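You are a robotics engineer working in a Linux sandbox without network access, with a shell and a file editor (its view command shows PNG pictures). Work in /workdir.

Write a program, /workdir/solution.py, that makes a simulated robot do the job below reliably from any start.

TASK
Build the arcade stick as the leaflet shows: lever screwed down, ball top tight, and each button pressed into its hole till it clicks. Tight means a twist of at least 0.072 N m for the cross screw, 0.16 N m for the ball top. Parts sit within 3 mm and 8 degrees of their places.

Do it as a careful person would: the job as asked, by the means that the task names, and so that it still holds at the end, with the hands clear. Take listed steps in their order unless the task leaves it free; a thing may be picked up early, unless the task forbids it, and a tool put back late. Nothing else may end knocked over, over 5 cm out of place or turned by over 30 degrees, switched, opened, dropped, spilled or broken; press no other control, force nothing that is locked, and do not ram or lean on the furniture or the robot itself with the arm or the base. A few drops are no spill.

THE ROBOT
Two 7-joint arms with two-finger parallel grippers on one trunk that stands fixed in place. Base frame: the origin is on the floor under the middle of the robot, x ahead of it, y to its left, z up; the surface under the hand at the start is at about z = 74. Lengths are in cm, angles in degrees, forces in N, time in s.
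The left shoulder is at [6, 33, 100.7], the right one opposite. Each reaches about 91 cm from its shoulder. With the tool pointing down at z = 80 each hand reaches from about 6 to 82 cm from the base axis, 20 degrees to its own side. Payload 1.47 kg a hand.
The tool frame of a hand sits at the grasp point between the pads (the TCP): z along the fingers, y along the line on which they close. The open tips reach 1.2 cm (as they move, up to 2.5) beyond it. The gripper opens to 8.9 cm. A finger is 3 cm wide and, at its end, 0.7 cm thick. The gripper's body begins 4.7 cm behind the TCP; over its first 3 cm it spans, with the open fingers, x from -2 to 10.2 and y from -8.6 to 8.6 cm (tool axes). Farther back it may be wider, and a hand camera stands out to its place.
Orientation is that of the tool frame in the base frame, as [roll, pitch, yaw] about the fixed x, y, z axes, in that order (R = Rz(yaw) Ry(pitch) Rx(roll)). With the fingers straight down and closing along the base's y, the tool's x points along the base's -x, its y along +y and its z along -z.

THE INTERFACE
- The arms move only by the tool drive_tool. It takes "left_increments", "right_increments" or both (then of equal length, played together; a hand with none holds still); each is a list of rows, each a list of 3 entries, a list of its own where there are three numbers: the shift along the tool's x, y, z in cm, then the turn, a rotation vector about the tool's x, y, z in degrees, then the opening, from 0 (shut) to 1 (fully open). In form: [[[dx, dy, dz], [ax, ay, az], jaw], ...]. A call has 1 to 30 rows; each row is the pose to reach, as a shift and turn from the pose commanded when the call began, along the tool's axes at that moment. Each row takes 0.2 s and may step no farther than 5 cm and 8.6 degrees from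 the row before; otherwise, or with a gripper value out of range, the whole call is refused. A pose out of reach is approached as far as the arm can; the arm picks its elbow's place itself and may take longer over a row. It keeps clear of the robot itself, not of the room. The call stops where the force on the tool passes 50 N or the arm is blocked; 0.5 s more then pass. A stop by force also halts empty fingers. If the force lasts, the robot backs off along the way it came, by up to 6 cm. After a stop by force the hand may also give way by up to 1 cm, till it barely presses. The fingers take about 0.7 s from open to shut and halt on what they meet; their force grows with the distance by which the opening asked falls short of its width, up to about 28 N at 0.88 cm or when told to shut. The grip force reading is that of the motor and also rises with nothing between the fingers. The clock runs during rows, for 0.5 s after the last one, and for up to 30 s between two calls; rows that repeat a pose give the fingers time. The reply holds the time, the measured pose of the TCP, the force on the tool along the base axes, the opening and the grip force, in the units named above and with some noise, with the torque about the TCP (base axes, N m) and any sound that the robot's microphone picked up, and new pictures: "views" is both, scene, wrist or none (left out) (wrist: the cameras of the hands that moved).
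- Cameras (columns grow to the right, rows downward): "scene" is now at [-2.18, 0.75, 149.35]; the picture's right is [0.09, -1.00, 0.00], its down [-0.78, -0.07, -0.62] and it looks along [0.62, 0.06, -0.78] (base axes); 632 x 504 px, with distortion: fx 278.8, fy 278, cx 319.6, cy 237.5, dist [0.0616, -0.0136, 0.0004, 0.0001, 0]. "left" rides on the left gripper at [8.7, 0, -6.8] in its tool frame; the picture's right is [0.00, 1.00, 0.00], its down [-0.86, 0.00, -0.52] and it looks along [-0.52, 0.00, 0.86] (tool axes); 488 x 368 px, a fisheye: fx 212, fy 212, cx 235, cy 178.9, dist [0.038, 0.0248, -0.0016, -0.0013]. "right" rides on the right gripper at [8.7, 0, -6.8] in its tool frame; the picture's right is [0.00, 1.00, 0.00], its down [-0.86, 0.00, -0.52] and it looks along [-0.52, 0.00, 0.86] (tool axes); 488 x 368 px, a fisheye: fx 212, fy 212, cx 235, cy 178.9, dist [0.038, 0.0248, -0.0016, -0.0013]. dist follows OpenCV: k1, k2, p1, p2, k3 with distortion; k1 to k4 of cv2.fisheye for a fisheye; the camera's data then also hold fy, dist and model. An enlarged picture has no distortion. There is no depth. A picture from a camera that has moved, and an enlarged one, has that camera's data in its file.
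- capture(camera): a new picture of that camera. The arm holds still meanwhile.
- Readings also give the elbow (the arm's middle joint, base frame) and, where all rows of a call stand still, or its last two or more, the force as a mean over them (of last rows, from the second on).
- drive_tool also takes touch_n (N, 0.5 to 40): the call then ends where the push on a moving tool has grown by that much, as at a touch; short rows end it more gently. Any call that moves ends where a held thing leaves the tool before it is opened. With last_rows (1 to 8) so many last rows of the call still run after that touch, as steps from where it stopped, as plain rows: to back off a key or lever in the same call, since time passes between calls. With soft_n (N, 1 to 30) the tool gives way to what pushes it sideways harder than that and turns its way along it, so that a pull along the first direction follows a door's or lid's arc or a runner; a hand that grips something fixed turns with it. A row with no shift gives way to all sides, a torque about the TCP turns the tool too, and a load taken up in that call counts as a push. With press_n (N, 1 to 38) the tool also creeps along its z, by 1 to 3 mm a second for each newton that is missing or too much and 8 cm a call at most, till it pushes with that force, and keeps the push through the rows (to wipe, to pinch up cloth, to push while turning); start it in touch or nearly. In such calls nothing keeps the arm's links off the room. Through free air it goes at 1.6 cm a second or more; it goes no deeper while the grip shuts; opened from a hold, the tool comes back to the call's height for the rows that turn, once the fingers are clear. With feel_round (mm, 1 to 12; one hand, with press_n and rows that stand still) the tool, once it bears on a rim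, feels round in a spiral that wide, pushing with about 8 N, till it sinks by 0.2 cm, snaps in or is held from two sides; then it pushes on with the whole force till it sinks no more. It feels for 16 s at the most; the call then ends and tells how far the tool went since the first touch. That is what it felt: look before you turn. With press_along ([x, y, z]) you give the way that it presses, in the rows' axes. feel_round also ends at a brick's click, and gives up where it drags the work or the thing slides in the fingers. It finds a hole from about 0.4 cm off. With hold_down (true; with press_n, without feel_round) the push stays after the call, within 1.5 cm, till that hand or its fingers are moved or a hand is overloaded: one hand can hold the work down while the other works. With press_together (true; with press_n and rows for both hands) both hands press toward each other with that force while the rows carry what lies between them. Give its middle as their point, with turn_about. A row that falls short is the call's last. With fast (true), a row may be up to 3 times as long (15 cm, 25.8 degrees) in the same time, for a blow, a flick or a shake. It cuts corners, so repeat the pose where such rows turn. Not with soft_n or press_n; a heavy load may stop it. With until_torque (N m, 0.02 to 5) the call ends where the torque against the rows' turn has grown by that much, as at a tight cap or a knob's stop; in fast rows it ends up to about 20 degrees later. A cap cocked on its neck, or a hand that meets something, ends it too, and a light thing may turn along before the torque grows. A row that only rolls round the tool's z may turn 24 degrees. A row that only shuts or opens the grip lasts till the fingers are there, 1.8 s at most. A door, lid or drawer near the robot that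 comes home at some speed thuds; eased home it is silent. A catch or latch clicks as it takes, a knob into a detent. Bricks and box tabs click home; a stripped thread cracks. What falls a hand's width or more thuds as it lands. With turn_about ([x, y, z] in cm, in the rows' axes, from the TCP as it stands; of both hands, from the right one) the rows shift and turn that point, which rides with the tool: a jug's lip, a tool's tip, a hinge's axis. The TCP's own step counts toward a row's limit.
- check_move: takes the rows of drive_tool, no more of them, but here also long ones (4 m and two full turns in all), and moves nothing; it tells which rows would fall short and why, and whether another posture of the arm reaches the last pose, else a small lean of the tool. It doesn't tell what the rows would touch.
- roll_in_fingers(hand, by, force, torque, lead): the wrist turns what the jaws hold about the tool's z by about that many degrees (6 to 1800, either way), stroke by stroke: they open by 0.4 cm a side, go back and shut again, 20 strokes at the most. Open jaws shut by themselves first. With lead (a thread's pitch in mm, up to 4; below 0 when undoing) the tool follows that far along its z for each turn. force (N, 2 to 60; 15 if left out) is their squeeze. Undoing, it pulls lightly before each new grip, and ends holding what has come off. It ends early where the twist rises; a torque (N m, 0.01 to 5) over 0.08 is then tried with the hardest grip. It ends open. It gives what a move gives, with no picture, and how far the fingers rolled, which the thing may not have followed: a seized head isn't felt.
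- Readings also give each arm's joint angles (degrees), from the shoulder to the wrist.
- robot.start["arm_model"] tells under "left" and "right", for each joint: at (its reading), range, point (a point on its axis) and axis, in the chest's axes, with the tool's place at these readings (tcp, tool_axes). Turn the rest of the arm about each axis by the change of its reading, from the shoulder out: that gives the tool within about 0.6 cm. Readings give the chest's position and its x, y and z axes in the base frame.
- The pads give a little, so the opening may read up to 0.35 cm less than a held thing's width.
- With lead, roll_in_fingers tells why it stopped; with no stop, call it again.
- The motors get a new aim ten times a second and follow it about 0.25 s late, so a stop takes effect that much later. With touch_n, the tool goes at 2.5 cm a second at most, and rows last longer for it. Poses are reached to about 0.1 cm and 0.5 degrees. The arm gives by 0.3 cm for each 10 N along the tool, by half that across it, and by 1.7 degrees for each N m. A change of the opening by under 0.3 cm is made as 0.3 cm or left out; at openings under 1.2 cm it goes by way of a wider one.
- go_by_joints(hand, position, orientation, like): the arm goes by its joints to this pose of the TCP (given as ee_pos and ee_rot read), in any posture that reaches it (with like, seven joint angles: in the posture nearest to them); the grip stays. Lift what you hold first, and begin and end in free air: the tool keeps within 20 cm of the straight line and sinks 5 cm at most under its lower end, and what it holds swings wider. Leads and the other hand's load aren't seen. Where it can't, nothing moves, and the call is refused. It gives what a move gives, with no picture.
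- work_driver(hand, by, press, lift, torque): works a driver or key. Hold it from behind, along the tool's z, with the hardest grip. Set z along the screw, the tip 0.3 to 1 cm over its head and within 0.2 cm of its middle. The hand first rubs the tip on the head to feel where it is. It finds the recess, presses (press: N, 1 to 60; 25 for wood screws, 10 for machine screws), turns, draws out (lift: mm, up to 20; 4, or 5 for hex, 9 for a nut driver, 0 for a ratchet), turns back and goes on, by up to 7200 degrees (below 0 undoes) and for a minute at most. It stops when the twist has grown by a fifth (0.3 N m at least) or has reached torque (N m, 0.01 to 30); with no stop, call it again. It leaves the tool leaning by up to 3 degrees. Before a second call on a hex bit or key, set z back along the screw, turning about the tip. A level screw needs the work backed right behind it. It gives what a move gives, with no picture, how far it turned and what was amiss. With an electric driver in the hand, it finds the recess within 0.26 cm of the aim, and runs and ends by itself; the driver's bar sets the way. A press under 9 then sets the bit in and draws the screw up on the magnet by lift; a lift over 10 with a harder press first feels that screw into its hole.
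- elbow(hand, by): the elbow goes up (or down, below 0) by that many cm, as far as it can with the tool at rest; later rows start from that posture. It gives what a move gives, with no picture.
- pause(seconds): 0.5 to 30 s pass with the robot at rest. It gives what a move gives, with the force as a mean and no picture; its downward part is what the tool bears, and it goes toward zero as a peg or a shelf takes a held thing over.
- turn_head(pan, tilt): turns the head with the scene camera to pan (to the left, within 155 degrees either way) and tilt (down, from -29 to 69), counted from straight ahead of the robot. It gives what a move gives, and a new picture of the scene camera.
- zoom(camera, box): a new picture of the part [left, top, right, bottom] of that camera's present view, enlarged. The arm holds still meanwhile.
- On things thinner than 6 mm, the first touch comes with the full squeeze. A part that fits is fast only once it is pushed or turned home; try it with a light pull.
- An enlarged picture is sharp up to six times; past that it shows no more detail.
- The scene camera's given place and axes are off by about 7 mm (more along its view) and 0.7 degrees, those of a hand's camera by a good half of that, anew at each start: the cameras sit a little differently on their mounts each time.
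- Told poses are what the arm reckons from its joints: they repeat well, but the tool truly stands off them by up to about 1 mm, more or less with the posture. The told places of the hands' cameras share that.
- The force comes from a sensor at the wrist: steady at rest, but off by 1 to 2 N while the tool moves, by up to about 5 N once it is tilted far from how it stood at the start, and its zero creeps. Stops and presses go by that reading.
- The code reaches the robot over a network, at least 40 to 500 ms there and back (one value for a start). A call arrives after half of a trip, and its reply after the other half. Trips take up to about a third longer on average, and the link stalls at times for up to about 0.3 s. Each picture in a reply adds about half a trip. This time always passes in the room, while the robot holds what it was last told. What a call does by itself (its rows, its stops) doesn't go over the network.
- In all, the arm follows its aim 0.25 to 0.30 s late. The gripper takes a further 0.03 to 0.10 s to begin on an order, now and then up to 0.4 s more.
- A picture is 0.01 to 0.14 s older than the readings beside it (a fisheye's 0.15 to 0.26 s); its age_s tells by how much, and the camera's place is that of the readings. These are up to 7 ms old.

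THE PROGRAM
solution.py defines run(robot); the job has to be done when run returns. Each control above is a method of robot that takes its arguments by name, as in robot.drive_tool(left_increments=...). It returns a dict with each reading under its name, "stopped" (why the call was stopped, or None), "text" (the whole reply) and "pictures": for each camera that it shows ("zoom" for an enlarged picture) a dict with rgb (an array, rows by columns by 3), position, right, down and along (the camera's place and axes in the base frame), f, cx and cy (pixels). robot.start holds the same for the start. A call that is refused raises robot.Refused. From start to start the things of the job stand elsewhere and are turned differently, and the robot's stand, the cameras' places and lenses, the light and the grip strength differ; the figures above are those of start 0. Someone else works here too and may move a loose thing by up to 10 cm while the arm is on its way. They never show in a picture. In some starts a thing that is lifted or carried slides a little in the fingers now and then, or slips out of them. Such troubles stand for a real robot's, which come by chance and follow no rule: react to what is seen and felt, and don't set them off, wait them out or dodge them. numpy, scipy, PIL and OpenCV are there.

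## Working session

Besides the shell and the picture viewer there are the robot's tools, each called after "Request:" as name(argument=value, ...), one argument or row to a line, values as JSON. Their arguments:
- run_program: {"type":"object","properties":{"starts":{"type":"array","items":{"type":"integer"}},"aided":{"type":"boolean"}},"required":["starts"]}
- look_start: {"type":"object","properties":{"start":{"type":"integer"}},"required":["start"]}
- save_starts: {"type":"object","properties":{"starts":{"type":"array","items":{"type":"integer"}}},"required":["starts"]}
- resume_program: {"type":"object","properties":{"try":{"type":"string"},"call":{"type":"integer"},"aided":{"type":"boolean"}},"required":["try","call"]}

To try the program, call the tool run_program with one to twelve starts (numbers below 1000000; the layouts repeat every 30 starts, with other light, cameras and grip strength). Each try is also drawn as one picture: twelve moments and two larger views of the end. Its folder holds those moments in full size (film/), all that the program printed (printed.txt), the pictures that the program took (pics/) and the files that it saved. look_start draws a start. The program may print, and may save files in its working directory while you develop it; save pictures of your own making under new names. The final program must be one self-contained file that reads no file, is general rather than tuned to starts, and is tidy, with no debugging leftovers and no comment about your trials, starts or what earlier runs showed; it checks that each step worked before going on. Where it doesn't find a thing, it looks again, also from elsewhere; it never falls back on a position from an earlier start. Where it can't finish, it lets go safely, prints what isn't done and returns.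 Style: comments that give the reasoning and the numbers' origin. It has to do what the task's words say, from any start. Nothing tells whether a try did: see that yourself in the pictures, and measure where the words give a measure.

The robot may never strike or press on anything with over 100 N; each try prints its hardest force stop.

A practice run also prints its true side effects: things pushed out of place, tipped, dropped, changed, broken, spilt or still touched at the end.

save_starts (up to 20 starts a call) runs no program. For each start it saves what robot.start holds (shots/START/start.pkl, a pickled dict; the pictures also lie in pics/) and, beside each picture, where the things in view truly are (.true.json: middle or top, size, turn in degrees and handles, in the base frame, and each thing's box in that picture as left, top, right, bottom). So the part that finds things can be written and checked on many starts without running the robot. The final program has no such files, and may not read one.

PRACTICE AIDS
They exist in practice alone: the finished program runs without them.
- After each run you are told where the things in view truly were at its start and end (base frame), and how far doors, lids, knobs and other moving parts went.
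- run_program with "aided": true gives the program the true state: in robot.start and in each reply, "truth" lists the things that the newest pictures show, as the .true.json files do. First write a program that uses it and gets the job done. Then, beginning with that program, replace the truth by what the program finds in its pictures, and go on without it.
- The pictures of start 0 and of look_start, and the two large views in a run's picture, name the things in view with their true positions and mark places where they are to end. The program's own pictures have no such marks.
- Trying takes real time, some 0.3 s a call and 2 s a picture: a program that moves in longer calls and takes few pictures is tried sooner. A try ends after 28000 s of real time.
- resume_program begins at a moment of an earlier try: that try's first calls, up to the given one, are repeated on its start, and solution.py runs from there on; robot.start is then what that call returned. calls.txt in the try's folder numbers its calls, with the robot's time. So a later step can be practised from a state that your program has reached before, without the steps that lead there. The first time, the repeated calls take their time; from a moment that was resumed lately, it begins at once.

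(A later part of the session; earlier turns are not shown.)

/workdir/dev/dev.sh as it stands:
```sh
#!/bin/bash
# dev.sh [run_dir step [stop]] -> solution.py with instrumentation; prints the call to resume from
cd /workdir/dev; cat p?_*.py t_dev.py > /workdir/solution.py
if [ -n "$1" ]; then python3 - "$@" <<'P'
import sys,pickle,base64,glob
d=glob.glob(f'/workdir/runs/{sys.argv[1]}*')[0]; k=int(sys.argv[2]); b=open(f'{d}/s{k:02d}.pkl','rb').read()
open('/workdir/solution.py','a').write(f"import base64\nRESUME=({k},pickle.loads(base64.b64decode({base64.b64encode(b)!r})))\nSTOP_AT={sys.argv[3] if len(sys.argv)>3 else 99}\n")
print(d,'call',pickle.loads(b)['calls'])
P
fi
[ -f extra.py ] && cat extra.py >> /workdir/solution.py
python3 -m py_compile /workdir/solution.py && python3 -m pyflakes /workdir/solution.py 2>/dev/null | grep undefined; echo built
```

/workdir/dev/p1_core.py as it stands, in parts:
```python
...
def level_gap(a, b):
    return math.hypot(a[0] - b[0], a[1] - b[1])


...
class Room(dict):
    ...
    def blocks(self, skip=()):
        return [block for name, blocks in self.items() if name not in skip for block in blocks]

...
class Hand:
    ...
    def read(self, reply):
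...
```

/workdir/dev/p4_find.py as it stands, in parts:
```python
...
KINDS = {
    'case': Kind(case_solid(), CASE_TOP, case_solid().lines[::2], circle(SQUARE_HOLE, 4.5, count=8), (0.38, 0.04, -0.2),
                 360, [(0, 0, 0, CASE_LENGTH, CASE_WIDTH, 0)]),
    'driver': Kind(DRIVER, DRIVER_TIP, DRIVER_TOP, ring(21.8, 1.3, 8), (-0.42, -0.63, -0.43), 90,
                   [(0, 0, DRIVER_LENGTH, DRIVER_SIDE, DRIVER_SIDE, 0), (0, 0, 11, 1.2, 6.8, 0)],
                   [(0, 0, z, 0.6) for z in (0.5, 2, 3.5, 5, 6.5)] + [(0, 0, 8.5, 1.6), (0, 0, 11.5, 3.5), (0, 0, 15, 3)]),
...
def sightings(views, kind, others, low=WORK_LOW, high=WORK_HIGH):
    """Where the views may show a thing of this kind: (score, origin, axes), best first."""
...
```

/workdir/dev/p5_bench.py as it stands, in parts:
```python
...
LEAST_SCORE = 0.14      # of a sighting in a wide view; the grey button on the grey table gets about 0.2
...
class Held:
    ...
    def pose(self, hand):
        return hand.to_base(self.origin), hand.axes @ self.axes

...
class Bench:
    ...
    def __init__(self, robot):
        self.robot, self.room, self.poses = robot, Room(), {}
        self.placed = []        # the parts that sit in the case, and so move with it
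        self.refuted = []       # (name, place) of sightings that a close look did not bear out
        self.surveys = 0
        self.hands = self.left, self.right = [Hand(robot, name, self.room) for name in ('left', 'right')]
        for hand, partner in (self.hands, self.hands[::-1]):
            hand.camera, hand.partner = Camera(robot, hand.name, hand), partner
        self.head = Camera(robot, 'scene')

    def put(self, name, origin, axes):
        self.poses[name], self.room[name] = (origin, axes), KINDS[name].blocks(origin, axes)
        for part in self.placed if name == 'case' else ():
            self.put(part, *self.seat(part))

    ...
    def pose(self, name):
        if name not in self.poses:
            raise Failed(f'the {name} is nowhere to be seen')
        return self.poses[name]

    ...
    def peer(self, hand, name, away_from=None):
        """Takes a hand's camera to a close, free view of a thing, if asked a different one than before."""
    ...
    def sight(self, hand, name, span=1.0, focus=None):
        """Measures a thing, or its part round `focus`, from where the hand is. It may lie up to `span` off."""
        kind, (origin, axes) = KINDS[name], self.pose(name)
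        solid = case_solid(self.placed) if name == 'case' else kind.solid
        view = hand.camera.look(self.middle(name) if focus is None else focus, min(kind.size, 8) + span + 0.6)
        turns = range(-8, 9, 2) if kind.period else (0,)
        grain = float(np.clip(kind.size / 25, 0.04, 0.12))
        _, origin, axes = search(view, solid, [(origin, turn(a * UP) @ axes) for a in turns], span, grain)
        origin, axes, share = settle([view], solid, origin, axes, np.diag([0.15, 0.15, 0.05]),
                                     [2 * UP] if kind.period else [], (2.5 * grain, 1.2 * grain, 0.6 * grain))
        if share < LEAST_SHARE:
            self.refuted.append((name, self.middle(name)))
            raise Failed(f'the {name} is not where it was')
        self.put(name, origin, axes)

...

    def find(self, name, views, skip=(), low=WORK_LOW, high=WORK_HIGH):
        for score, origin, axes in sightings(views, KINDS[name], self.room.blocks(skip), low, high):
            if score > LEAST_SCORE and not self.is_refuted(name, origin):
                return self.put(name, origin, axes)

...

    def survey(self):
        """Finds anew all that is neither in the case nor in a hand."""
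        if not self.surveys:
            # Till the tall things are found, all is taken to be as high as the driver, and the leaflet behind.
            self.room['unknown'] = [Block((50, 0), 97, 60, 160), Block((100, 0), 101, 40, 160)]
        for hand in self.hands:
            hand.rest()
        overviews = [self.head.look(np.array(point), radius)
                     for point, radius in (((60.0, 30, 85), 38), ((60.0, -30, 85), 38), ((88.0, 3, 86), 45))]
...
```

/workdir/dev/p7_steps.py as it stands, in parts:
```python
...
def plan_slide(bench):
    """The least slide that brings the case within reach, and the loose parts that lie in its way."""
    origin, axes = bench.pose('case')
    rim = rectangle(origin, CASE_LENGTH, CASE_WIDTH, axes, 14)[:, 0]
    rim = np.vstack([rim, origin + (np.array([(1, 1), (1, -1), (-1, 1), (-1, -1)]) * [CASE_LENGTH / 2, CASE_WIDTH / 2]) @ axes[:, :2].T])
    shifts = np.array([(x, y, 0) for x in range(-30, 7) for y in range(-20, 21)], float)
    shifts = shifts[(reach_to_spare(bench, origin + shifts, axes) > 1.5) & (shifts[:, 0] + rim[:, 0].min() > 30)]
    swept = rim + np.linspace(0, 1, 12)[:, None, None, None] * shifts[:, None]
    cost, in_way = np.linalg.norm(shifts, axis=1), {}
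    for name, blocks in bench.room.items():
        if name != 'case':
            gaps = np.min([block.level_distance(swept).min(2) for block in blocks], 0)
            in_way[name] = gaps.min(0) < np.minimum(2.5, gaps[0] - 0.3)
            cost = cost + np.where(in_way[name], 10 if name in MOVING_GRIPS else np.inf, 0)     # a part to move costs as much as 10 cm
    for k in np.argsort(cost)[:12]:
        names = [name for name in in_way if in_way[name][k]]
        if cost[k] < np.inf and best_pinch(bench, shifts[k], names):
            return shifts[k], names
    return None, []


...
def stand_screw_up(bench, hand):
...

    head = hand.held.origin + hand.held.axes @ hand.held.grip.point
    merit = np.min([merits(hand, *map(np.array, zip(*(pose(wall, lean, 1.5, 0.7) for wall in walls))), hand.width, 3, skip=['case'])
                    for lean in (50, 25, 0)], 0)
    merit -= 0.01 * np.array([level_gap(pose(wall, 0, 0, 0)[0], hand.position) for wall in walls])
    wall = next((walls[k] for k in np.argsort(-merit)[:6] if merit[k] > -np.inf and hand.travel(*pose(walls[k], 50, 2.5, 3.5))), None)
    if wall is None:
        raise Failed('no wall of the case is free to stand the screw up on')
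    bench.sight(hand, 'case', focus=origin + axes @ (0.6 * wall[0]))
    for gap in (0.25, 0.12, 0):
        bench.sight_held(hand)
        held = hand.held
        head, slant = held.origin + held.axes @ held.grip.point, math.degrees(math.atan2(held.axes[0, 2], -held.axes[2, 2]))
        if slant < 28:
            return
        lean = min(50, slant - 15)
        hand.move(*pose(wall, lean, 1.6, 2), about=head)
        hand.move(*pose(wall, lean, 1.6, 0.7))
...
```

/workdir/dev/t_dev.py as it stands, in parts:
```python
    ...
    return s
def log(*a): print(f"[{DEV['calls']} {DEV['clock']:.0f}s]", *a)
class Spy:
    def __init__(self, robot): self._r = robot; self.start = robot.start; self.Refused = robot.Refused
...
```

View /tmp/a.png

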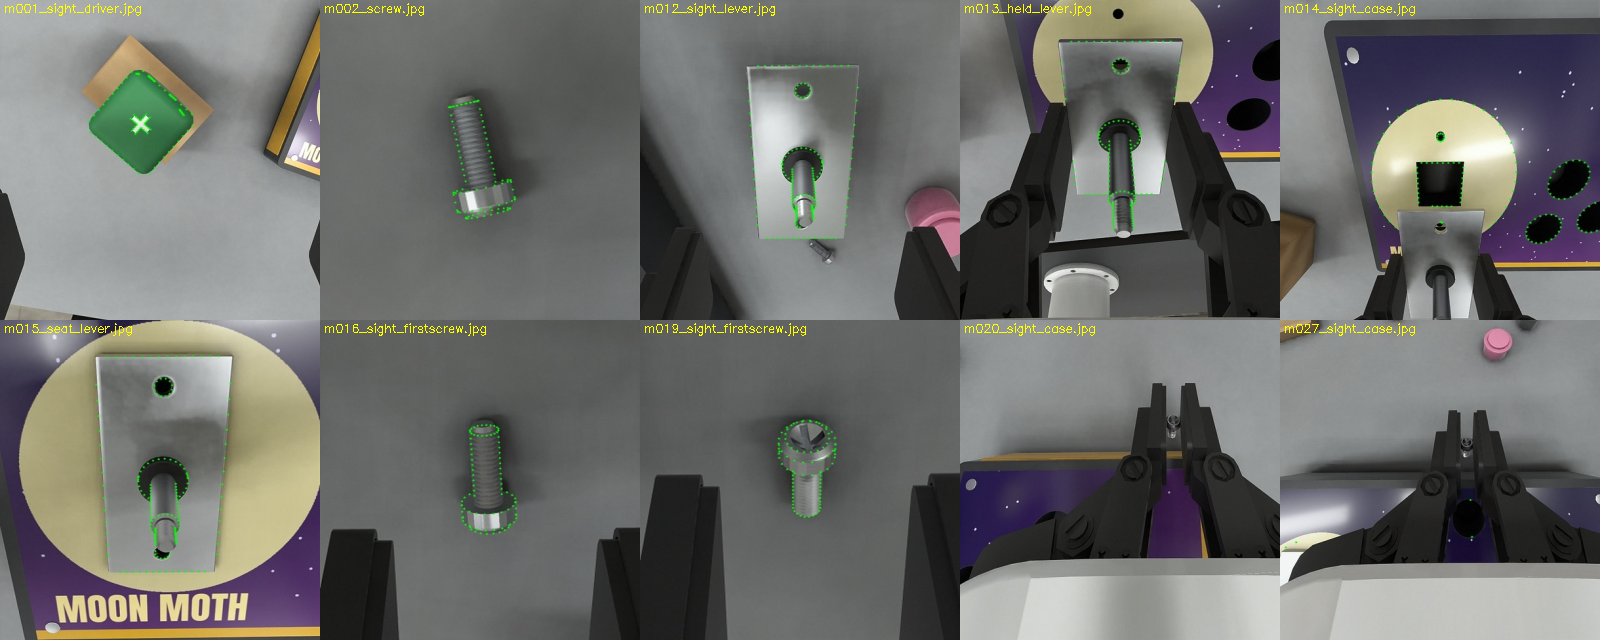

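```bash
cd /workdir/dev; cat > ed.py <<'E'
def sub(f,a,b,n=1):
    s=open(f).read(); assert s.count(a)>=1,(f,a); open(f,'w').write(s.replace(a,b) if n==0 else s.replace(a,b,n))
def between(f,a,b,new):
    s=open(f).read(); i=s.index(a); j=s.index(b,i) if b else len(s); open(f,'w').write(s[:i]+new+s[j:])
E
python3 - <<'E'
from ed import *
f='p5_bench.py'
between(f,"    def find(self, name","    def survey(",'''    def find(self, name, views, skip=()):
        """Takes the best sighting of a thing. Each time that a close look missed it there halves a place's score."""
        found = [(score / 2 ** sum(name == other and level_gap(origin, place) < 1.5 for other, place in self.missed), origin, axes)
                 for score, origin, axes in sightings(views, KINDS[name], self.room.blocks(skip)) if score > LEAST_SCORE]
        if found:
            self.put(name, *max(found, key=lambda item: item[0])[1:])

''')
sub(f,"self.refuted = []       # (name, place) of sightings that a close look did not bear out","self.missed = []        # (name, place) of sightings that a close look did not bear out")
sub(f,"self.refuted.append","self.missed.append")
f='p7_steps.py'
sub(f,"    bench.sight(hand, 'case', focus=origin + axes @ (0.6 * wall[0]))\n","")
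sub(f,'''    origin, axes = bench.pose('case')
    walls = [(np''','''    if bench.peer(hand, 'case'):
        bench.sight(hand, 'case')
    walls = [(np''')
f='t_dev.py'
sub(f,'''def log(*a): print(f"[{DEV['calls']} {DEV['clock']:.0f}s]", *a)
''','''_print = print
def log(*a):
    with open('log.txt', 'a') as f: _print(f"[{DEV['calls']} {DEV['clock']:.0f}s]", *a, file=f)
def print(*a):
    log(*a); text = ' '.join(map(str, a)); _print(text[:90] if 'Traceback' not in text else text[-500:])
    if text.startswith('Setback'):
        DEV['setbacks'] = DEV.get('setbacks', 0) + 1
        if DEV['setbacks'] >= MOST_SETBACKS: raise SystemExit
MOST_SETBACKS = 4
''')
E
./dev.sh
```

```text
built
```

Request:
run_program(
  starts=[61,64,71,72],
  aided=true,
)

```text
start 61: the program ran to its end; ended at 837 s after 420 calls; force stops 0; side effects: stick screw0 is still touched; picture: runs/026_start61/film.png
truly, at the start (base frame, cm): arcade stick case middle [48.1, 11.7, 76.6], turned -100.0 degrees; joystick lever middle [69.7, 12.2, 77.7], turned 155.0 degrees; dust washer middle [77.9, 33.6, 76.9], turned -77.0 degrees; ball top middle [75.6, 46.8, 75.7], turned -118.0 degrees; pink push button middle [70.0, 0.9, 75.6], turned 74.0 degrees; white push button middle [79.2, -12.1, 75.6], turned -159.0 degrees; green push button middle [58.8, -30.3, 75.6], turned 168.0 degrees; blue push button middle [61.9, -14.4, 75.6], turned 21.0 degrees; red push button middle [49.6, -23.2, 75.6], turned 162.0 degrees; grey push button middle [73.4, -4.5, 75.6], turned 170.0 degrees; orange push button middle [78.6, 13.1, 75.6], turned -114.0 degrees; yellow push button middle [69.3, -19.6, 75.6], turned 121.0 degrees; electric cross screwdriver middle [46.0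, 41.4, 89.9], turned -122.0 degrees; way bar (green end pushed in: it drives in; red: o middle [45.6, 41.7, 84.8], slid to 0.5 (shut -0.5, open 0.5); electric cross screwdriver shaft middle [46.1, 41.4, 79.5], turned to -0.0 degrees (shut 0.0, open 360.0); tool block middle [46.1, 41.4, 77.5], turned -122.0 degrees
truly, at the end (base frame, cm): arcade stick case middle [48.1, 11.7, 76.6], turned -100.0 degrees; joystick lever middle [49.6, 19.7, 79.9], turned 80.0 degrees; dust washer middle [77.9, 33.6, 76.9], turned -77.0 degrees; cross screw middle [27.0, 46.1, 105.2], turned -131.0 degrees; ball top middle [75.6, 46.8, 75.7], turned -118.0 degrees; pink push button middle [70.0, 0.9, 75.6], turned 74.0 degrees; white push button middle [79.2, -12.1, 75.6], turned -159.0 degrees; green push button middle [58.8, -30.3, 75.6], turned 168.0 degrees; blue push button middle [61.9, -14.4, 75.6], turned 21.0 degrees; red push button middle [49.6, -23.2, 75.6], turned 162.0 degrees; grey push button middle [73.4, -4.5, 75.6], turned 170.0 degrees; orange push button middle [78.6, 13.1, 75.6], turned -114.0 degrees; yellow push button middle [69.3, -19.6, 75.6], turned 121.0 degrees; electric cross screwdriver middle [46.0, 41.4, 89.9], turned -122.0 degrees; way bar (green end pushed in: it drives in; red: o middle [45.6, 41.7, 84.8], slid to 0.5 (shut -0.5, open 0.5); electric cross screwdriver shaft middle [46.1, 41.4, 79.5], turned to -0.0 degrees (shut 0.0, open 360.0)
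truly, parts that move: way bar (green end pushed in: it drives in; red: o slides from -5 (shut) to 5 (open) mm: 5 at the start, 5 to 5 on the way, 5 at the end; electric cross screwdriver shaft turns from 0 (shut) to 360 (open) degrees: -0 at the start, -0 to -0 on the way, -0 at the end
Setback: the first screw does not sit in the fingers as it should.
Setback: the first screw does not sit in the fingers as it should.
ation=Rotation.from_matrix(axes).as_euler('xyz', degrees=True).tolist()))
        ^^^^^^^^^^^^^^^^^^^^^^^^^^^^^^^^^^^^^^^^^^^^^^^^^^^^^^^^^^^^^^^^^^^^^^^^^^^^^^
  File "solution.py", line 1973, in g
    r = note(f(**kw)); DEV['calls'] += 1
             ~^^^^^^
           ~~~~~~~~~~~~^^
Refused: it found no way there; nothing moved

start 64: the program ran to its end; ended at 808 s after 419 calls; force stops 0; side effects: stick screw1 is still touched; picture: runs/026_start64/film.png
truly, at the start (base frame, cm): arcade stick case middle [53.5, -11.8, 76.6], turned 176.0 degrees; joystick lever middle [59.9, 14.2, 77.7], turned -138.0 degrees; dust washer middle [69.8, 23.0, 76.9], turned -97.0 degrees; ball top middle [73.1, 6.6, 75.7], turned 98.0 degrees; pink push button middle [47.9, 4.0, 75.6], turned -97.0 degrees; white push button middle [65.5, -36.5, 75.6], turned 170.0 degrees; green push button middle [61.7, -45.5, 75.6], turned 59.0 degrees; blue push button middle [37.2, -27.8, 75.6], turned -56.0 degrees; red push button middle [62.5, -26.8, 75.6], turned -169.0 degrees; grey push button middle [74.2, -31.1, 75.6], turned -10.0 degrees; orange push button middle [75.2, -20.1, 75.6], turned 40.0 degrees; yellow push button middle [46.4, -29.8, 75.6], turned -108.0 degrees; electric cross screwdriver middle [46.1, 20.0, 89.9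], turned -63.0 degrees; way bar (green end pushed in: it drives in; red: o middle [45.7, 19.8, 84.8], slid to 0.5 (shut -0.5, open 0.5); electric cross screwdriver shaft middle [46.2, 20.0, 79.5], turned to -0.0 degrees (shut 0.0, open 360.0); tool block middle [46.2, 20.0, 77.5], turned -63.0 degrees
truly, at the end (base frame, cm): arcade stick case middle [46.1, -4.4, 76.6], turned 175.0 degrees; joystick lever middle [54.1, -5.2, 79.9], turned 175.0 degrees; dust washer middle [69.8, 23.0, 76.9], turned -97.0 degrees; cross screw middle [38.2, 7.1, 82.2], turned -49.0 degrees; ball top middle [73.1, 6.6, 75.7], turned 98.0 degrees; pink push button middle [53.9, -36.0, 75.6], turned -157.0 degrees; white push button middle [65.5, -36.5, 75.6], turned 170.0 degrees; green push button middle [61.7, -45.5, 75.6], turned 59.0 degrees; blue push button middle [37.2, -27.8, 75.6], turned -56.0 degrees; red push button middle [62.5, -26.8, 75.6], turned -169.0 degrees; grey push button middle [74.2, -31.1, 75.6], turned -10.0 degrees; orange push button middle [75.2, -20.1, 75.6], turned 40.0 degrees; yellow push button middle [46.4, -29.8, 75.6], turned -108.0 degrees; way bar (green end pushed in: it drives in; red: o middle [45.7, 19.8, 84.8], slid to 0.5 (shut -0.5, open 0.5); electric cross screwdriver middle [46.1, 20.0, 89.9], turned -63.0 degrees; tool block middle [46.2, 20.0, 77.5], turned -63.0 degrees
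truly, parts that move: way bar (green end pushed in: it drives in; red: o slides from -5 (shut) to 5 (open) mm: 5 at the start, 5 to 5 on the way, 5 at the end; electric cross screwdriver shaft turns from 0 (shut) to 360 (open) degrees: -0 at the start, -0 to -0 on the way, -0 at the end
Setback: the first screw does not sit in the fingers as it should.
Setback: the first screw does not sit in the fingers as it should.
Setback: the first screw does not sit in the fingers as it should.
Setback: the first screw does not sit in the fingers as it should.

start 71: the program ran to its end; ended at 720 s after 351 calls; force stops 0; side effects: none; picture: runs/026_start71/film.png
truly, at the start (base frame, cm): arcade stick case middle [71.5, 3.1, 76.6], turned 89.0 degrees; joystick lever middle [56.2, 3.2, 77.7], turned -169.0 degrees; dust washer middle [68.9, 33.5, 76.9], turned -67.0 degrees; ball top middle [78.8, 42.4, 75.7], turned -23.0 degrees; pink push button middle [65.8, -18.9, 75.6], turned -169.0 degrees; white push button middle [52.6, -33.6, 75.6], turned 16.0 degrees; green push button middle [64.9, -30.5, 75.6], turned -149.0 degrees; blue push button middle [49.6, -14.7, 75.6], turned 70.0 degrees; red push button middle [78.5, -20.0, 75.6], turned 175.0 degrees; grey push button middle [68.0, -40.1, 75.6], turned -154.0 degrees; orange push button middle [55.5, -15.2, 75.6], turned -124.0 degrees; yellow push button middle [51.5, -22.6, 75.6], turned 122.0 degrees; electric cross screwdriver middle [54.5, 32.4, 89.9], turned -61.0 degrees; way bar (green end pushed in: it drives in; red: o middle [54.1, 32.2, 84.8], slid to 0.5 (shut -0.5, open 0.5); tool block middle [54.6, 32.5, 77.5], turned -61.0 degrees
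truly, at the end (base frame, cm): arcade stick case middle [57.9, 5.5, 76.6], turned 75.0 degrees; joystick lever middle [55.6, -2.3, 79.9], turned 74.0 degrees; dust washer middle [68.9, 33.5, 76.9], turned -67.0 degrees; cross screw middle [36.5, -9.7, 74.3], turned 69.0 degrees; ball top middle [78.8, 42.4, 75.7], turned -23.0 degrees; pink push button middle [65.8, -18.9, 75.6], turned -169.0 degrees; white push button middle [52.6, -33.6, 75.6], turned 16.0 degrees; green push button middle [64.9, -30.5, 75.6], turned -149.0 degrees; blue push button middle [49.6, -14.7, 75.6], turned 70.0 degrees; red push button middle [78.5, -20.0, 75.6], turned 175.0 degrees; grey push button middle [68.0, -40.1, 75.6], turned -154.0 degrees; orange push button middle [55.5, -15.2, 75.6], turned -124.0 degrees; yellow push button middle [51.5, -22.6, 75.6], turned 122.0 degrees; way bar (green end pushed in: it drives in; red: o middle [54.1, 32.2, 84.8], slid to 0.5 (shut -0.5, open 0.5); electric cross screwdriver shaft middle [54.6, 32.5, 79.5], turned to -0.0 degrees (shut 0.0, open 360.0); tool block middle [54.6, 32.5, 77.5], turned -61.0 degrees
truly, parts that move: way bar (green end pushed in: it drives in; red: o slides from -5 (shut) to 5 (open) mm: 5 at the start, 5 to 5 on the way, 5 at the end; electric cross screwdriver shaft turns from 0 (shut) to 360 (open) degrees: -0 at the start, -0 to -0 on the way, -0 at the end
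Setback: the lever is not where it was.
Setback: the first screw does not sit in the fingers as it should.
Setback: the first screw does not sit in the fingers as it should.
Setback: the left hand cannot get out of the way.

start 72: the program ran to its end; ended at 739 s after 379 calls; force stops 0; side effects: stick screw0 is still touched; picture: runs/026_start72/film.png
truly, at the start (base frame, cm): arcade stick case middle [62.5, -2.0, 76.6], turned -90.0 degrees; joystick lever middle [46.3, 18.8, 77.7], turned 116.0 degrees; dust washer middle [73.0, 25.5, 76.9], turned -94.0 degrees; ball top middle [69.1, 39.5, 75.7], turned -13.0 degrees; pink push button middle [46.9, -23.1, 75.6], turned -132.0 degrees; white push button middle [53.7, -38.2, 75.6], turned 47.0 degrees; green push button middle [73.6, -45.3, 75.6], turned -120.0 degrees; blue push button middle [69.0, -29.2, 75.6], turned -179.0 degrees; red push button middle [79.8, -22.4, 75.6], turned 118.0 degrees; grey push button middle [62.1, -30.6, 75.6], turned -119.0 degrees; orange push button middle [45.2, -6.4, 75.6], turned 18.0 degrees; yellow push button middle [53.1, -21.0, 75.6], turned 159.0 degrees; electric cross screwdriver middle [49.5, 33.2, 89.9], turned -83.0 degrees; way bar (green end pushed in: it drives in; red: o middle [49.0, 33.2, 84.8], slid to 0.5 (shut -0.5, open 0.5); electric cross screwdriver shaft middle [49.6, 33.2, 79.5], turned to -0.0 degrees (shut 0.0, open 360.0); tool block middle [49.6, 33.2, 77.5], turned -83.0 degrees
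truly, at the end (base frame, cm): arcade stick case middle [60.2, -1.0, 76.6], turned -88.0 degrees; joystick lever middle [60.0, 7.1, 79.9], turned 92.0 degrees; dust washer middle [73.0, 25.5, 76.9], turned -94.0 degrees; cross screw middle [80.2, -0.1, 83.9], turned 177.0 degrees; cross screw middle [80.0, -0.1, 74.3], turned 3.0 degrees; ball top middle [69.1, 39.5, 75.7], turned -13.0 degrees; pink push button middle [46.9, -23.1, 75.6], turned -132.0 degrees; white push button middle [53.7, -38.2, 75.6], turned 47.0 degrees; green push button middle [73.6, -45.3, 75.6], turned -120.0 degrees; blue push button middle [69.0, -29.2, 75.6], turned -179.0 degrees; red push button middle [79.8, -22.4, 75.6], turned 118.0 degrees; grey push button middle [62.1, -30.6, 75.6], turned -119.0 degrees; orange push button middle [45.2, -6.4, 75.6], turned 18.0 degrees; yellow push button middle [53.1, -21.0, 75.6], turned 159.0 degrees; arcade stick leaflet middle [93.7, 2.9, 87.3], turned -88.0 degrees; screw holder middle [72.9, 24.1, 75.6], turned -94.0 degrees
truly, parts that move: way bar (green end pushed in: it drives in; red: o slides from -5 (shut) to 5 (open) mm: 5 at the start, 5 to 5 on the way, 5 at the end; electric cross screwdriver shaft turns from 0 (shut) to 360 (open) degrees: -0 at the start, -0 to -0 on the way, -0 at the end
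Setback: the first screw cannot be carried to its place.
Setback: the first screw cannot be carried to its place.
Setback: the first screw cannot be carried to its place.
Setback: the first screw cannot be carried to its place.
```

```bash
cd /workdir/runs; for s in 61 64 71 72; do echo "== $s"; grep -v '^ ' 026_start$s/log.txt | grep -v 'sight l driver\| screw \[' | cut -c1-170 | sed -n '2,32p'; done; sed -n '/^def roundness/q;p' /dev/null; wc -l ../solution.py
```

```text
== 61
[88 177s]  survey []
[88 177s] STEP bring_case_within_reach (real 247)
[88 177s] STEP fit_lever (real 247)
[91 185s]  sight l lever #6 q 0.86 err [0.03 0.01 0.03] tilt 0.0/0 yaw -0.0
[94 191s]  grip lever l lean 0 reach 67 w 4.42 at [69.76 12.24 79.16]
[98 197s]  held lever #7 q 0.87 hold [-0.11 -0.03  2.37] z [ 0.01 -0.   -1.  ] err [-0.04  0.04  0.05] tilt 0.5/0 yaw 0.2
[101 200s]  sight l case #8 q 0.94 err [-0.05 -0.01 -0.02] tilt 0.0/0 yaw -0.2
[104 208s]   lower free off [0.03 0.01 0.06] F [ 0.   0.1 -0.8]
[109 215s]  seat lever 0.04 #9 q 0.77 err [-0.06  0.01  0.03] tilt 0.0/0 yaw -0.2
[109 215s] STEP place_screw first screw (real 306)
[112 223s]  sight l first screw #10 q 0.64 err [-0.01 -0.03  0.06] tilt 80.0/80
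[114 227s]   lower touch off [ 0.03 -0.02  0.12] F [-0.5  0.1  0.4]
[115 229s]  grip first screw l lean 0 reach 56 w 0.9 at [61.89 26.48 76.53]
[119 238s]  sight l case #11 q 1.00 err [-0.06  0.08  0.04] tilt 0.0/0 yaw 0.1
[122 242s]  held first screw #12 q 0.43 hold [-1.3  -0.01  2.29] z [ 0.85  0.   -0.53] err [ 0.31 -0.1  -0.34] tilt 8.0/30
[130 251s]  held first screw #13 q 0.31 hold [-1.3  -0.01  2.29] z [0.98 0.   0.19] err [-0.85  0.14  0.37] tilt 80.0/0
[130 251s] Setback: the first screw does not sit in the fingers as it should.
[132 257s] !! drive_tool stopped in row 13 (left hand): the held thing left the tool; the commanded pose is now the measured one thud
[132 257s]  set down [ 36.78 -12.97  80.98]
[277 558s]  survey ['first screw MISSING', 'second screw MISSING']
[394 786s]  survey ['second screw MISSING']
[399 802s]  sight l first screw #56 q 0.61 err [-0.06 -0.05  0.05] tilt 80.0/80
[402 808s]  grip first screw l lean 0 reach 67 w 0.93 at [63.52 -0.99 76.49]
[406 815s]  sight l case #57 q 1.00 err [-0.05  0.07  0.04] tilt 0.0/0 yaw 0.1
[409 820s]  held first screw #58 q 0.41 hold [-1.35 -0.01  2.2 ] z [ 0.95  0.   -0.32] err [ 0.07 -0.05 -0.25] tilt 21.2/30
[417 829s]  held first screw #59 q 0.22 hold [-1.35 -0.01  2.2 ] z [0.8 0.  0.6] err [-0.72  0.09  0.7 ] tilt 105.9/4
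[417 829s] Setback: the first screw does not sit in the fingers as it should.
[419 837s]  set down [ 28.02  46.73 107.89]
[419 837s] Traceback (most recent call last):
Refused: it found no way there; nothing moved

== 64
[91 180s]  survey []
[91 180s] STEP bring_case_within_reach (real 254)
[91 180s]  slide (array([-8.,  8.,  0.]), ['pink', 'first screw'])
[95 194s]  sight r pink #6 q 0.66 err [0.05 0.04 0.  ] tilt 0.0/0
[98 198s]  grip pink r lean 0 reach 57 w 3.32 at [48.36  4.45 78.78]
[101 208s]   lower touch off [-0.02 -0.04  0.33] F [0.  0.1 0.5]
[103 211s]  set down [ 54.45 -36.15  82.79]
[106 218s]  sight r first screw #7 q 0.60 err [0.08 0.   0.07] tilt 80.0/79
[108 222s]   lower touch off [0.   0.01 0.05] F [0.3 0.  0.8]
[109 224s]  grip first screw r lean 0 reach 69 w 0.87 at [62.12  6.51 76.57]
[112 234s]   lower touch off [0.   0.03 0.4 ] F [ 0.3 -0.2  0. ]
[114 237s]  set down [ 40.76 -36.13  80.56]
[123 254s]  sight r case #10 q 0.98 err [-0.08  0.07  0.08] tilt 0.0/0 yaw -0.4
[126 259s]  grip case r lean 0 reach 57 w 7.13 at [ 61.2  -17.78  78.94]
[131 268s]  sight r case #11 q 1.00 err [-0.07  0.08  0.06] tilt 0.0/0 yaw -0.1
[131 268s] STEP fit_lever (real 391)
[136 281s]  sight l lever #12 q 0.81 err [-0.12  0.12  0.06] tilt 0.0/0 yaw -0.4
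[139 288s]  grip lever l lean 0 reach 57 w 4.4 at [59.79 14.26 79.22]
[143 293s]  held lever #13 q 0.73 hold [-0.06 -0.03  2.38] z [ 0.02  0.01 -1.  ] err [-0.01  0.11  0.13] tilt 0.9/0 yaw 0.1
[146 296s]  sight l case #14 q 0.96 err [-0.1   0.13  0.06] tilt 0.0/0 yaw -0.4
[149 305s]   lower free off [ 0.03 -0.02  0.08] F [-0.5 -0.1  0. ]
[154 311s]  seat lever 0.03 #15 q 0.77 err [0.01 0.1  0.09] tilt 0.0/0 yaw -0.4
[154 311s] STEP place_screw first screw (real 459)
[159 323s]  sight r first screw #16 q 0.60 err [ 0.04 -0.02  0.11] tilt 80.0/80
[161 328s]   lower touch off [0.02 0.   0.1 ] F [-0.3 -0.2  1.2]
[162 330s]  grip first screw r lean 0 reach 35 w 0.87 at [ 40.69 -36.25  76.56]
[166 336s]  sight r case #17 q 1.00 err [-0.05  0.02  0.06] tilt 0.0/0 yaw -0.1
[169 340s]  held first screw #18 q 0.58 hold [-1.13 -0.01  2.03] z [ 0.98  0.   -0.18] err [0.07 0.01 0.06] tilt 29.2/30
[177 349s]  held first screw #19 q 0.28 hold [-1.13 -0.01  2.03] z [0.59 0.   0.81] err [-0.07 -0.19  1.27] tilt 165.2/1
[177 349s] Setback: the first screw does not sit in the fingers as it should.
[181 362s]   lower touch off [ 0.01 -0.06  0.61] F [-0.1  2.8  2. ]
== 71
[90 191s]  survey []
[90 191s] STEP bring_case_within_reach (real 260)
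[90 191s]  slide (array([-16.,   4.,   0.]), ['lever', 'second screw'])
[96 215s]  sight r lever #6 q 0.13 err [2.2  8.02 0.  ] tilt 0.0/0 yaw 4.5
[96 215s]  grip lever r lean 0 reach 62 w 2.56 at [56.62  3.4  85.58]
[96 215s] Setback: the lever is not where it was.
[149 325s]  survey []
[149 325s]  slide (array([-16.,   4.,   0.]), ['lever', 'first screw'])
[154 342s]  sight r lever #12 q 0.82 err [ 0.06 -0.05  0.12] tilt 0.0/0 yaw -0.0
[157 349s]  grip lever r lean 0 reach 55 w 0.87 at [53.8  -5.76 81.53]
[160 357s]   lower touch off [0.07 0.04 0.4 ] F [0.  0.  0.1]
[162 360s]  set down [ 39.45 -29.82  85.52]
[166 370s]  sight l first screw #13 q 0.62 err [-0.04  0.    0.1 ] tilt 80.0/80
[168 375s]   lower touch off [-0.01 -0.01  0.07] F [ 0.2  0.4 -0.4]
[169 377s]  grip first screw l lean 0 reach 48 w 0.87 at [50.02 13.17 76.52]
[172 385s]   lower touch off [ 0.01 -0.03  0.31] F [ 0.2 -0.1 -0.6]
[174 389s]  set down [37.09 -7.32 80.51]
[185 418s]  sight r case #16 q 0.86 err [0.15 0.02 0.1 ] tilt 0.0/0 yaw -0.4
[188 424s]  grip case r lean 0 reach 66 w 7.16 at [65.99 -4.89 79.01]
[193 434s]  sight r case #17 q 0.45 err [-0.52  0.22  0.15] tilt 0.0/0 yaw 4.0
[193 434s] STEP fit_lever (real 606)
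[196 439s]  sight r lever #18 q 0.77 err [0.01 0.03 0.06] tilt 0.0/0 yaw -0.1
[199 445s]  grip lever r lean 0 reach 33 w 4.41 at [ 39.16 -29.95  79.27]
[203 452s]  held lever #19 q 0.75 hold [0.03 0.06 2.51] z [ 0.03 -0.   -1.  ] err [ 0.04 -0.13  0.09] tilt 1.9/0 yaw 0.1
[206 455s]  sight r case #20 q 0.98 err [ 0.13 -0.01  0.12] tilt 0.0/0 yaw -0.9
[209 460s]   lower touch off [-0.08  0.02  2.45] F [-1.6 -0.1 -0.4]
[213 464s]  held lever #21 q 0.70 hold [0.06 0.04 2.43] z [ 0.03 -0.   -1.  ] err [ 0.09 -0.11  0.14] tilt 0.6/2 yaw 0.0
[216 467s]  sight r case #22 q 0.98 err [ 0.11 -0.03  0.12] tilt 0.0/0 yaw -0.9
[219 472s]   lower touch off [-0.04  0.05  2.49] F [-1.1  0.1 -0.3]
[223 475s]  held lever #23 q 0.75 hold [0.11 0.06 2.4 ] z [ 0.02 -0.01 -1.  ] err [ 0.17 -0.07  0.16] tilt 0.5/2 yaw 0.1
[226 478s]  sight r case #24 q 0.99 err [ 0.13 -0.02  0.13] tilt 0.0/0 yaw -0.9
== 72
[89 184s]  survey []
[89 184s] STEP bring_case_within_reach (real 257)
[89 184s]  slide (array([-3.,  1.,  0.]), [])
[94 202s]  sight l case #6 q 0.86 err [ 0.04 -0.1   0.07] tilt 0.0/0 yaw -0.7
[97 208s]  grip case l lean 0 reach 58 w 7.31 at [57.22  6.21 78.91]
[102 216s]  sight l case #7 q 0.93 err [ 0.09 -0.03  0.03] tilt 0.0/0 yaw -0.6
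[102 216s] STEP fit_lever (real 301)
[105 222s]  sight l lever #8 q 0.90 err [ 0.03 -0.01  0.05] tilt 0.0/0 yaw 0.1
[108 229s]  grip lever l lean 0 reach 43 w 4.39 at [46.34 18.76 79.2 ]
[112 235s]  held lever #9 q 0.85 hold [ 0.03 -0.06  2.32] z [ 0.02  0.01 -1.  ] err [0.04 0.03 0.1 ] tilt 0.9/0 yaw -0.5
[115 238s]  sight l case #10 q 0.93 err [ 0.02 -0.07  0.04] tilt 0.0/0 yaw -0.5
[118 247s]   lower free off [0.08 0.05 0.13] F [-0.1  0.1  2. ]
[123 254s]  seat lever 0.04 #11 q 0.86 err [ 0.01 -0.02  0.08] tilt 0.0/0 yaw -0.5
[123 254s] STEP place_screw first screw (real 365)
[128 270s]  sight r first screw #12 q 0.66 err [ 0.04 -0.18  0.08] tilt 80.0/80
[130 275s]   lower touch off [-0.01 -0.01  0.27] F [-0.2 -0.2  0.4]
[131 277s]  grip first screw r lean 30 reach 78 w 0.87 at [78.4  -3.92 76.97]
[134 286s]   lower touch off [0.02 0.   0.29] F [-0.4 -0.4  0.6]
[136 289s]  set down [ 36.46 -11.65  81.01]
[145 306s]  sight r first screw #15 q 0.60 err [ 0.06 -0.07  0.18] tilt 80.0/80
[147 311s]   lower touch off [ 0.01 -0.02  0.02] F [-0.6 -0.3  0. ]
[148 313s]  grip first screw r lean 0 reach 38 w 0.87 at [ 37.56 -11.09  76.55]
[152 318s]  sight r case #16 q 0.99 err [ 0.11 -0.13  0.07] tilt 0.0/0 yaw -0.3
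[155 323s]  held first screw #17 q 0.43 hold [-1.21  0.01  2.06] z [ 0.98  0.   -0.18] err [-0.03 -0.13 -0.03] tilt 29.7/30
[163 334s]  held first screw #18 q 0.42 hold [-1.22  0.02  2.24] z [0.42 0.   0.91] err [-0.35 -0.2   1.17] tilt 155.2/1
[171 346s]  held first screw #19 q 0.45 hold [-1.28  0.07  2.02] z [-0.73  0.01 -0.69] err [ 0.32 -0.19  0.39] tilt 46.4/1
[171 346s] Setback: the first screw cannot be carried to its place.
[172 349s]  set down [ 72.42 -12.62  89.1 ]
[288 561s]  survey ['first screw MISSING', 'second screw MISSING']
[289 564s]  set down [ 28.1  -46.85 108.02]
[289 564s] Setback: the first screw cannot be carried to its place.
2054 ../solution.py
```

```bash
cd /workdir; ls dev; wc -l dev/p?_*.py; ls runs | tail -8
```

```text
_snip.py
base.py
blob.sh
cal0.pkl
cam.py
dev.sh
ds.py
ed.py
geo1.py
geo2.py
geo3.py
kin.py
lay.py
lib.py
mk.sh
mont.py
ov.py
ov2.py
p1_core.py
p2_view.py
p3_parts.py
p4_find.py
p5_bench.py
p6_handling.py
p7_steps.py
r.sh
t1.py
t2.py
t3.py
t4.py
t5.py
t6.py
t_blob.py
t_dev.py
t_truth.py
test_find.py
  420 dev/p1_core.py
  314 dev/p2_view.py
  140 dev/p3_parts.py
  205 dev/p4_find.py
  270 dev/p5_bench.py
  244 dev/p6_handling.py
  341 dev/p7_steps.py
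 1934 total
024_start45
024_start46
024_start47
025_start61
026_start61
026_start64
026_start71
026_start72
```

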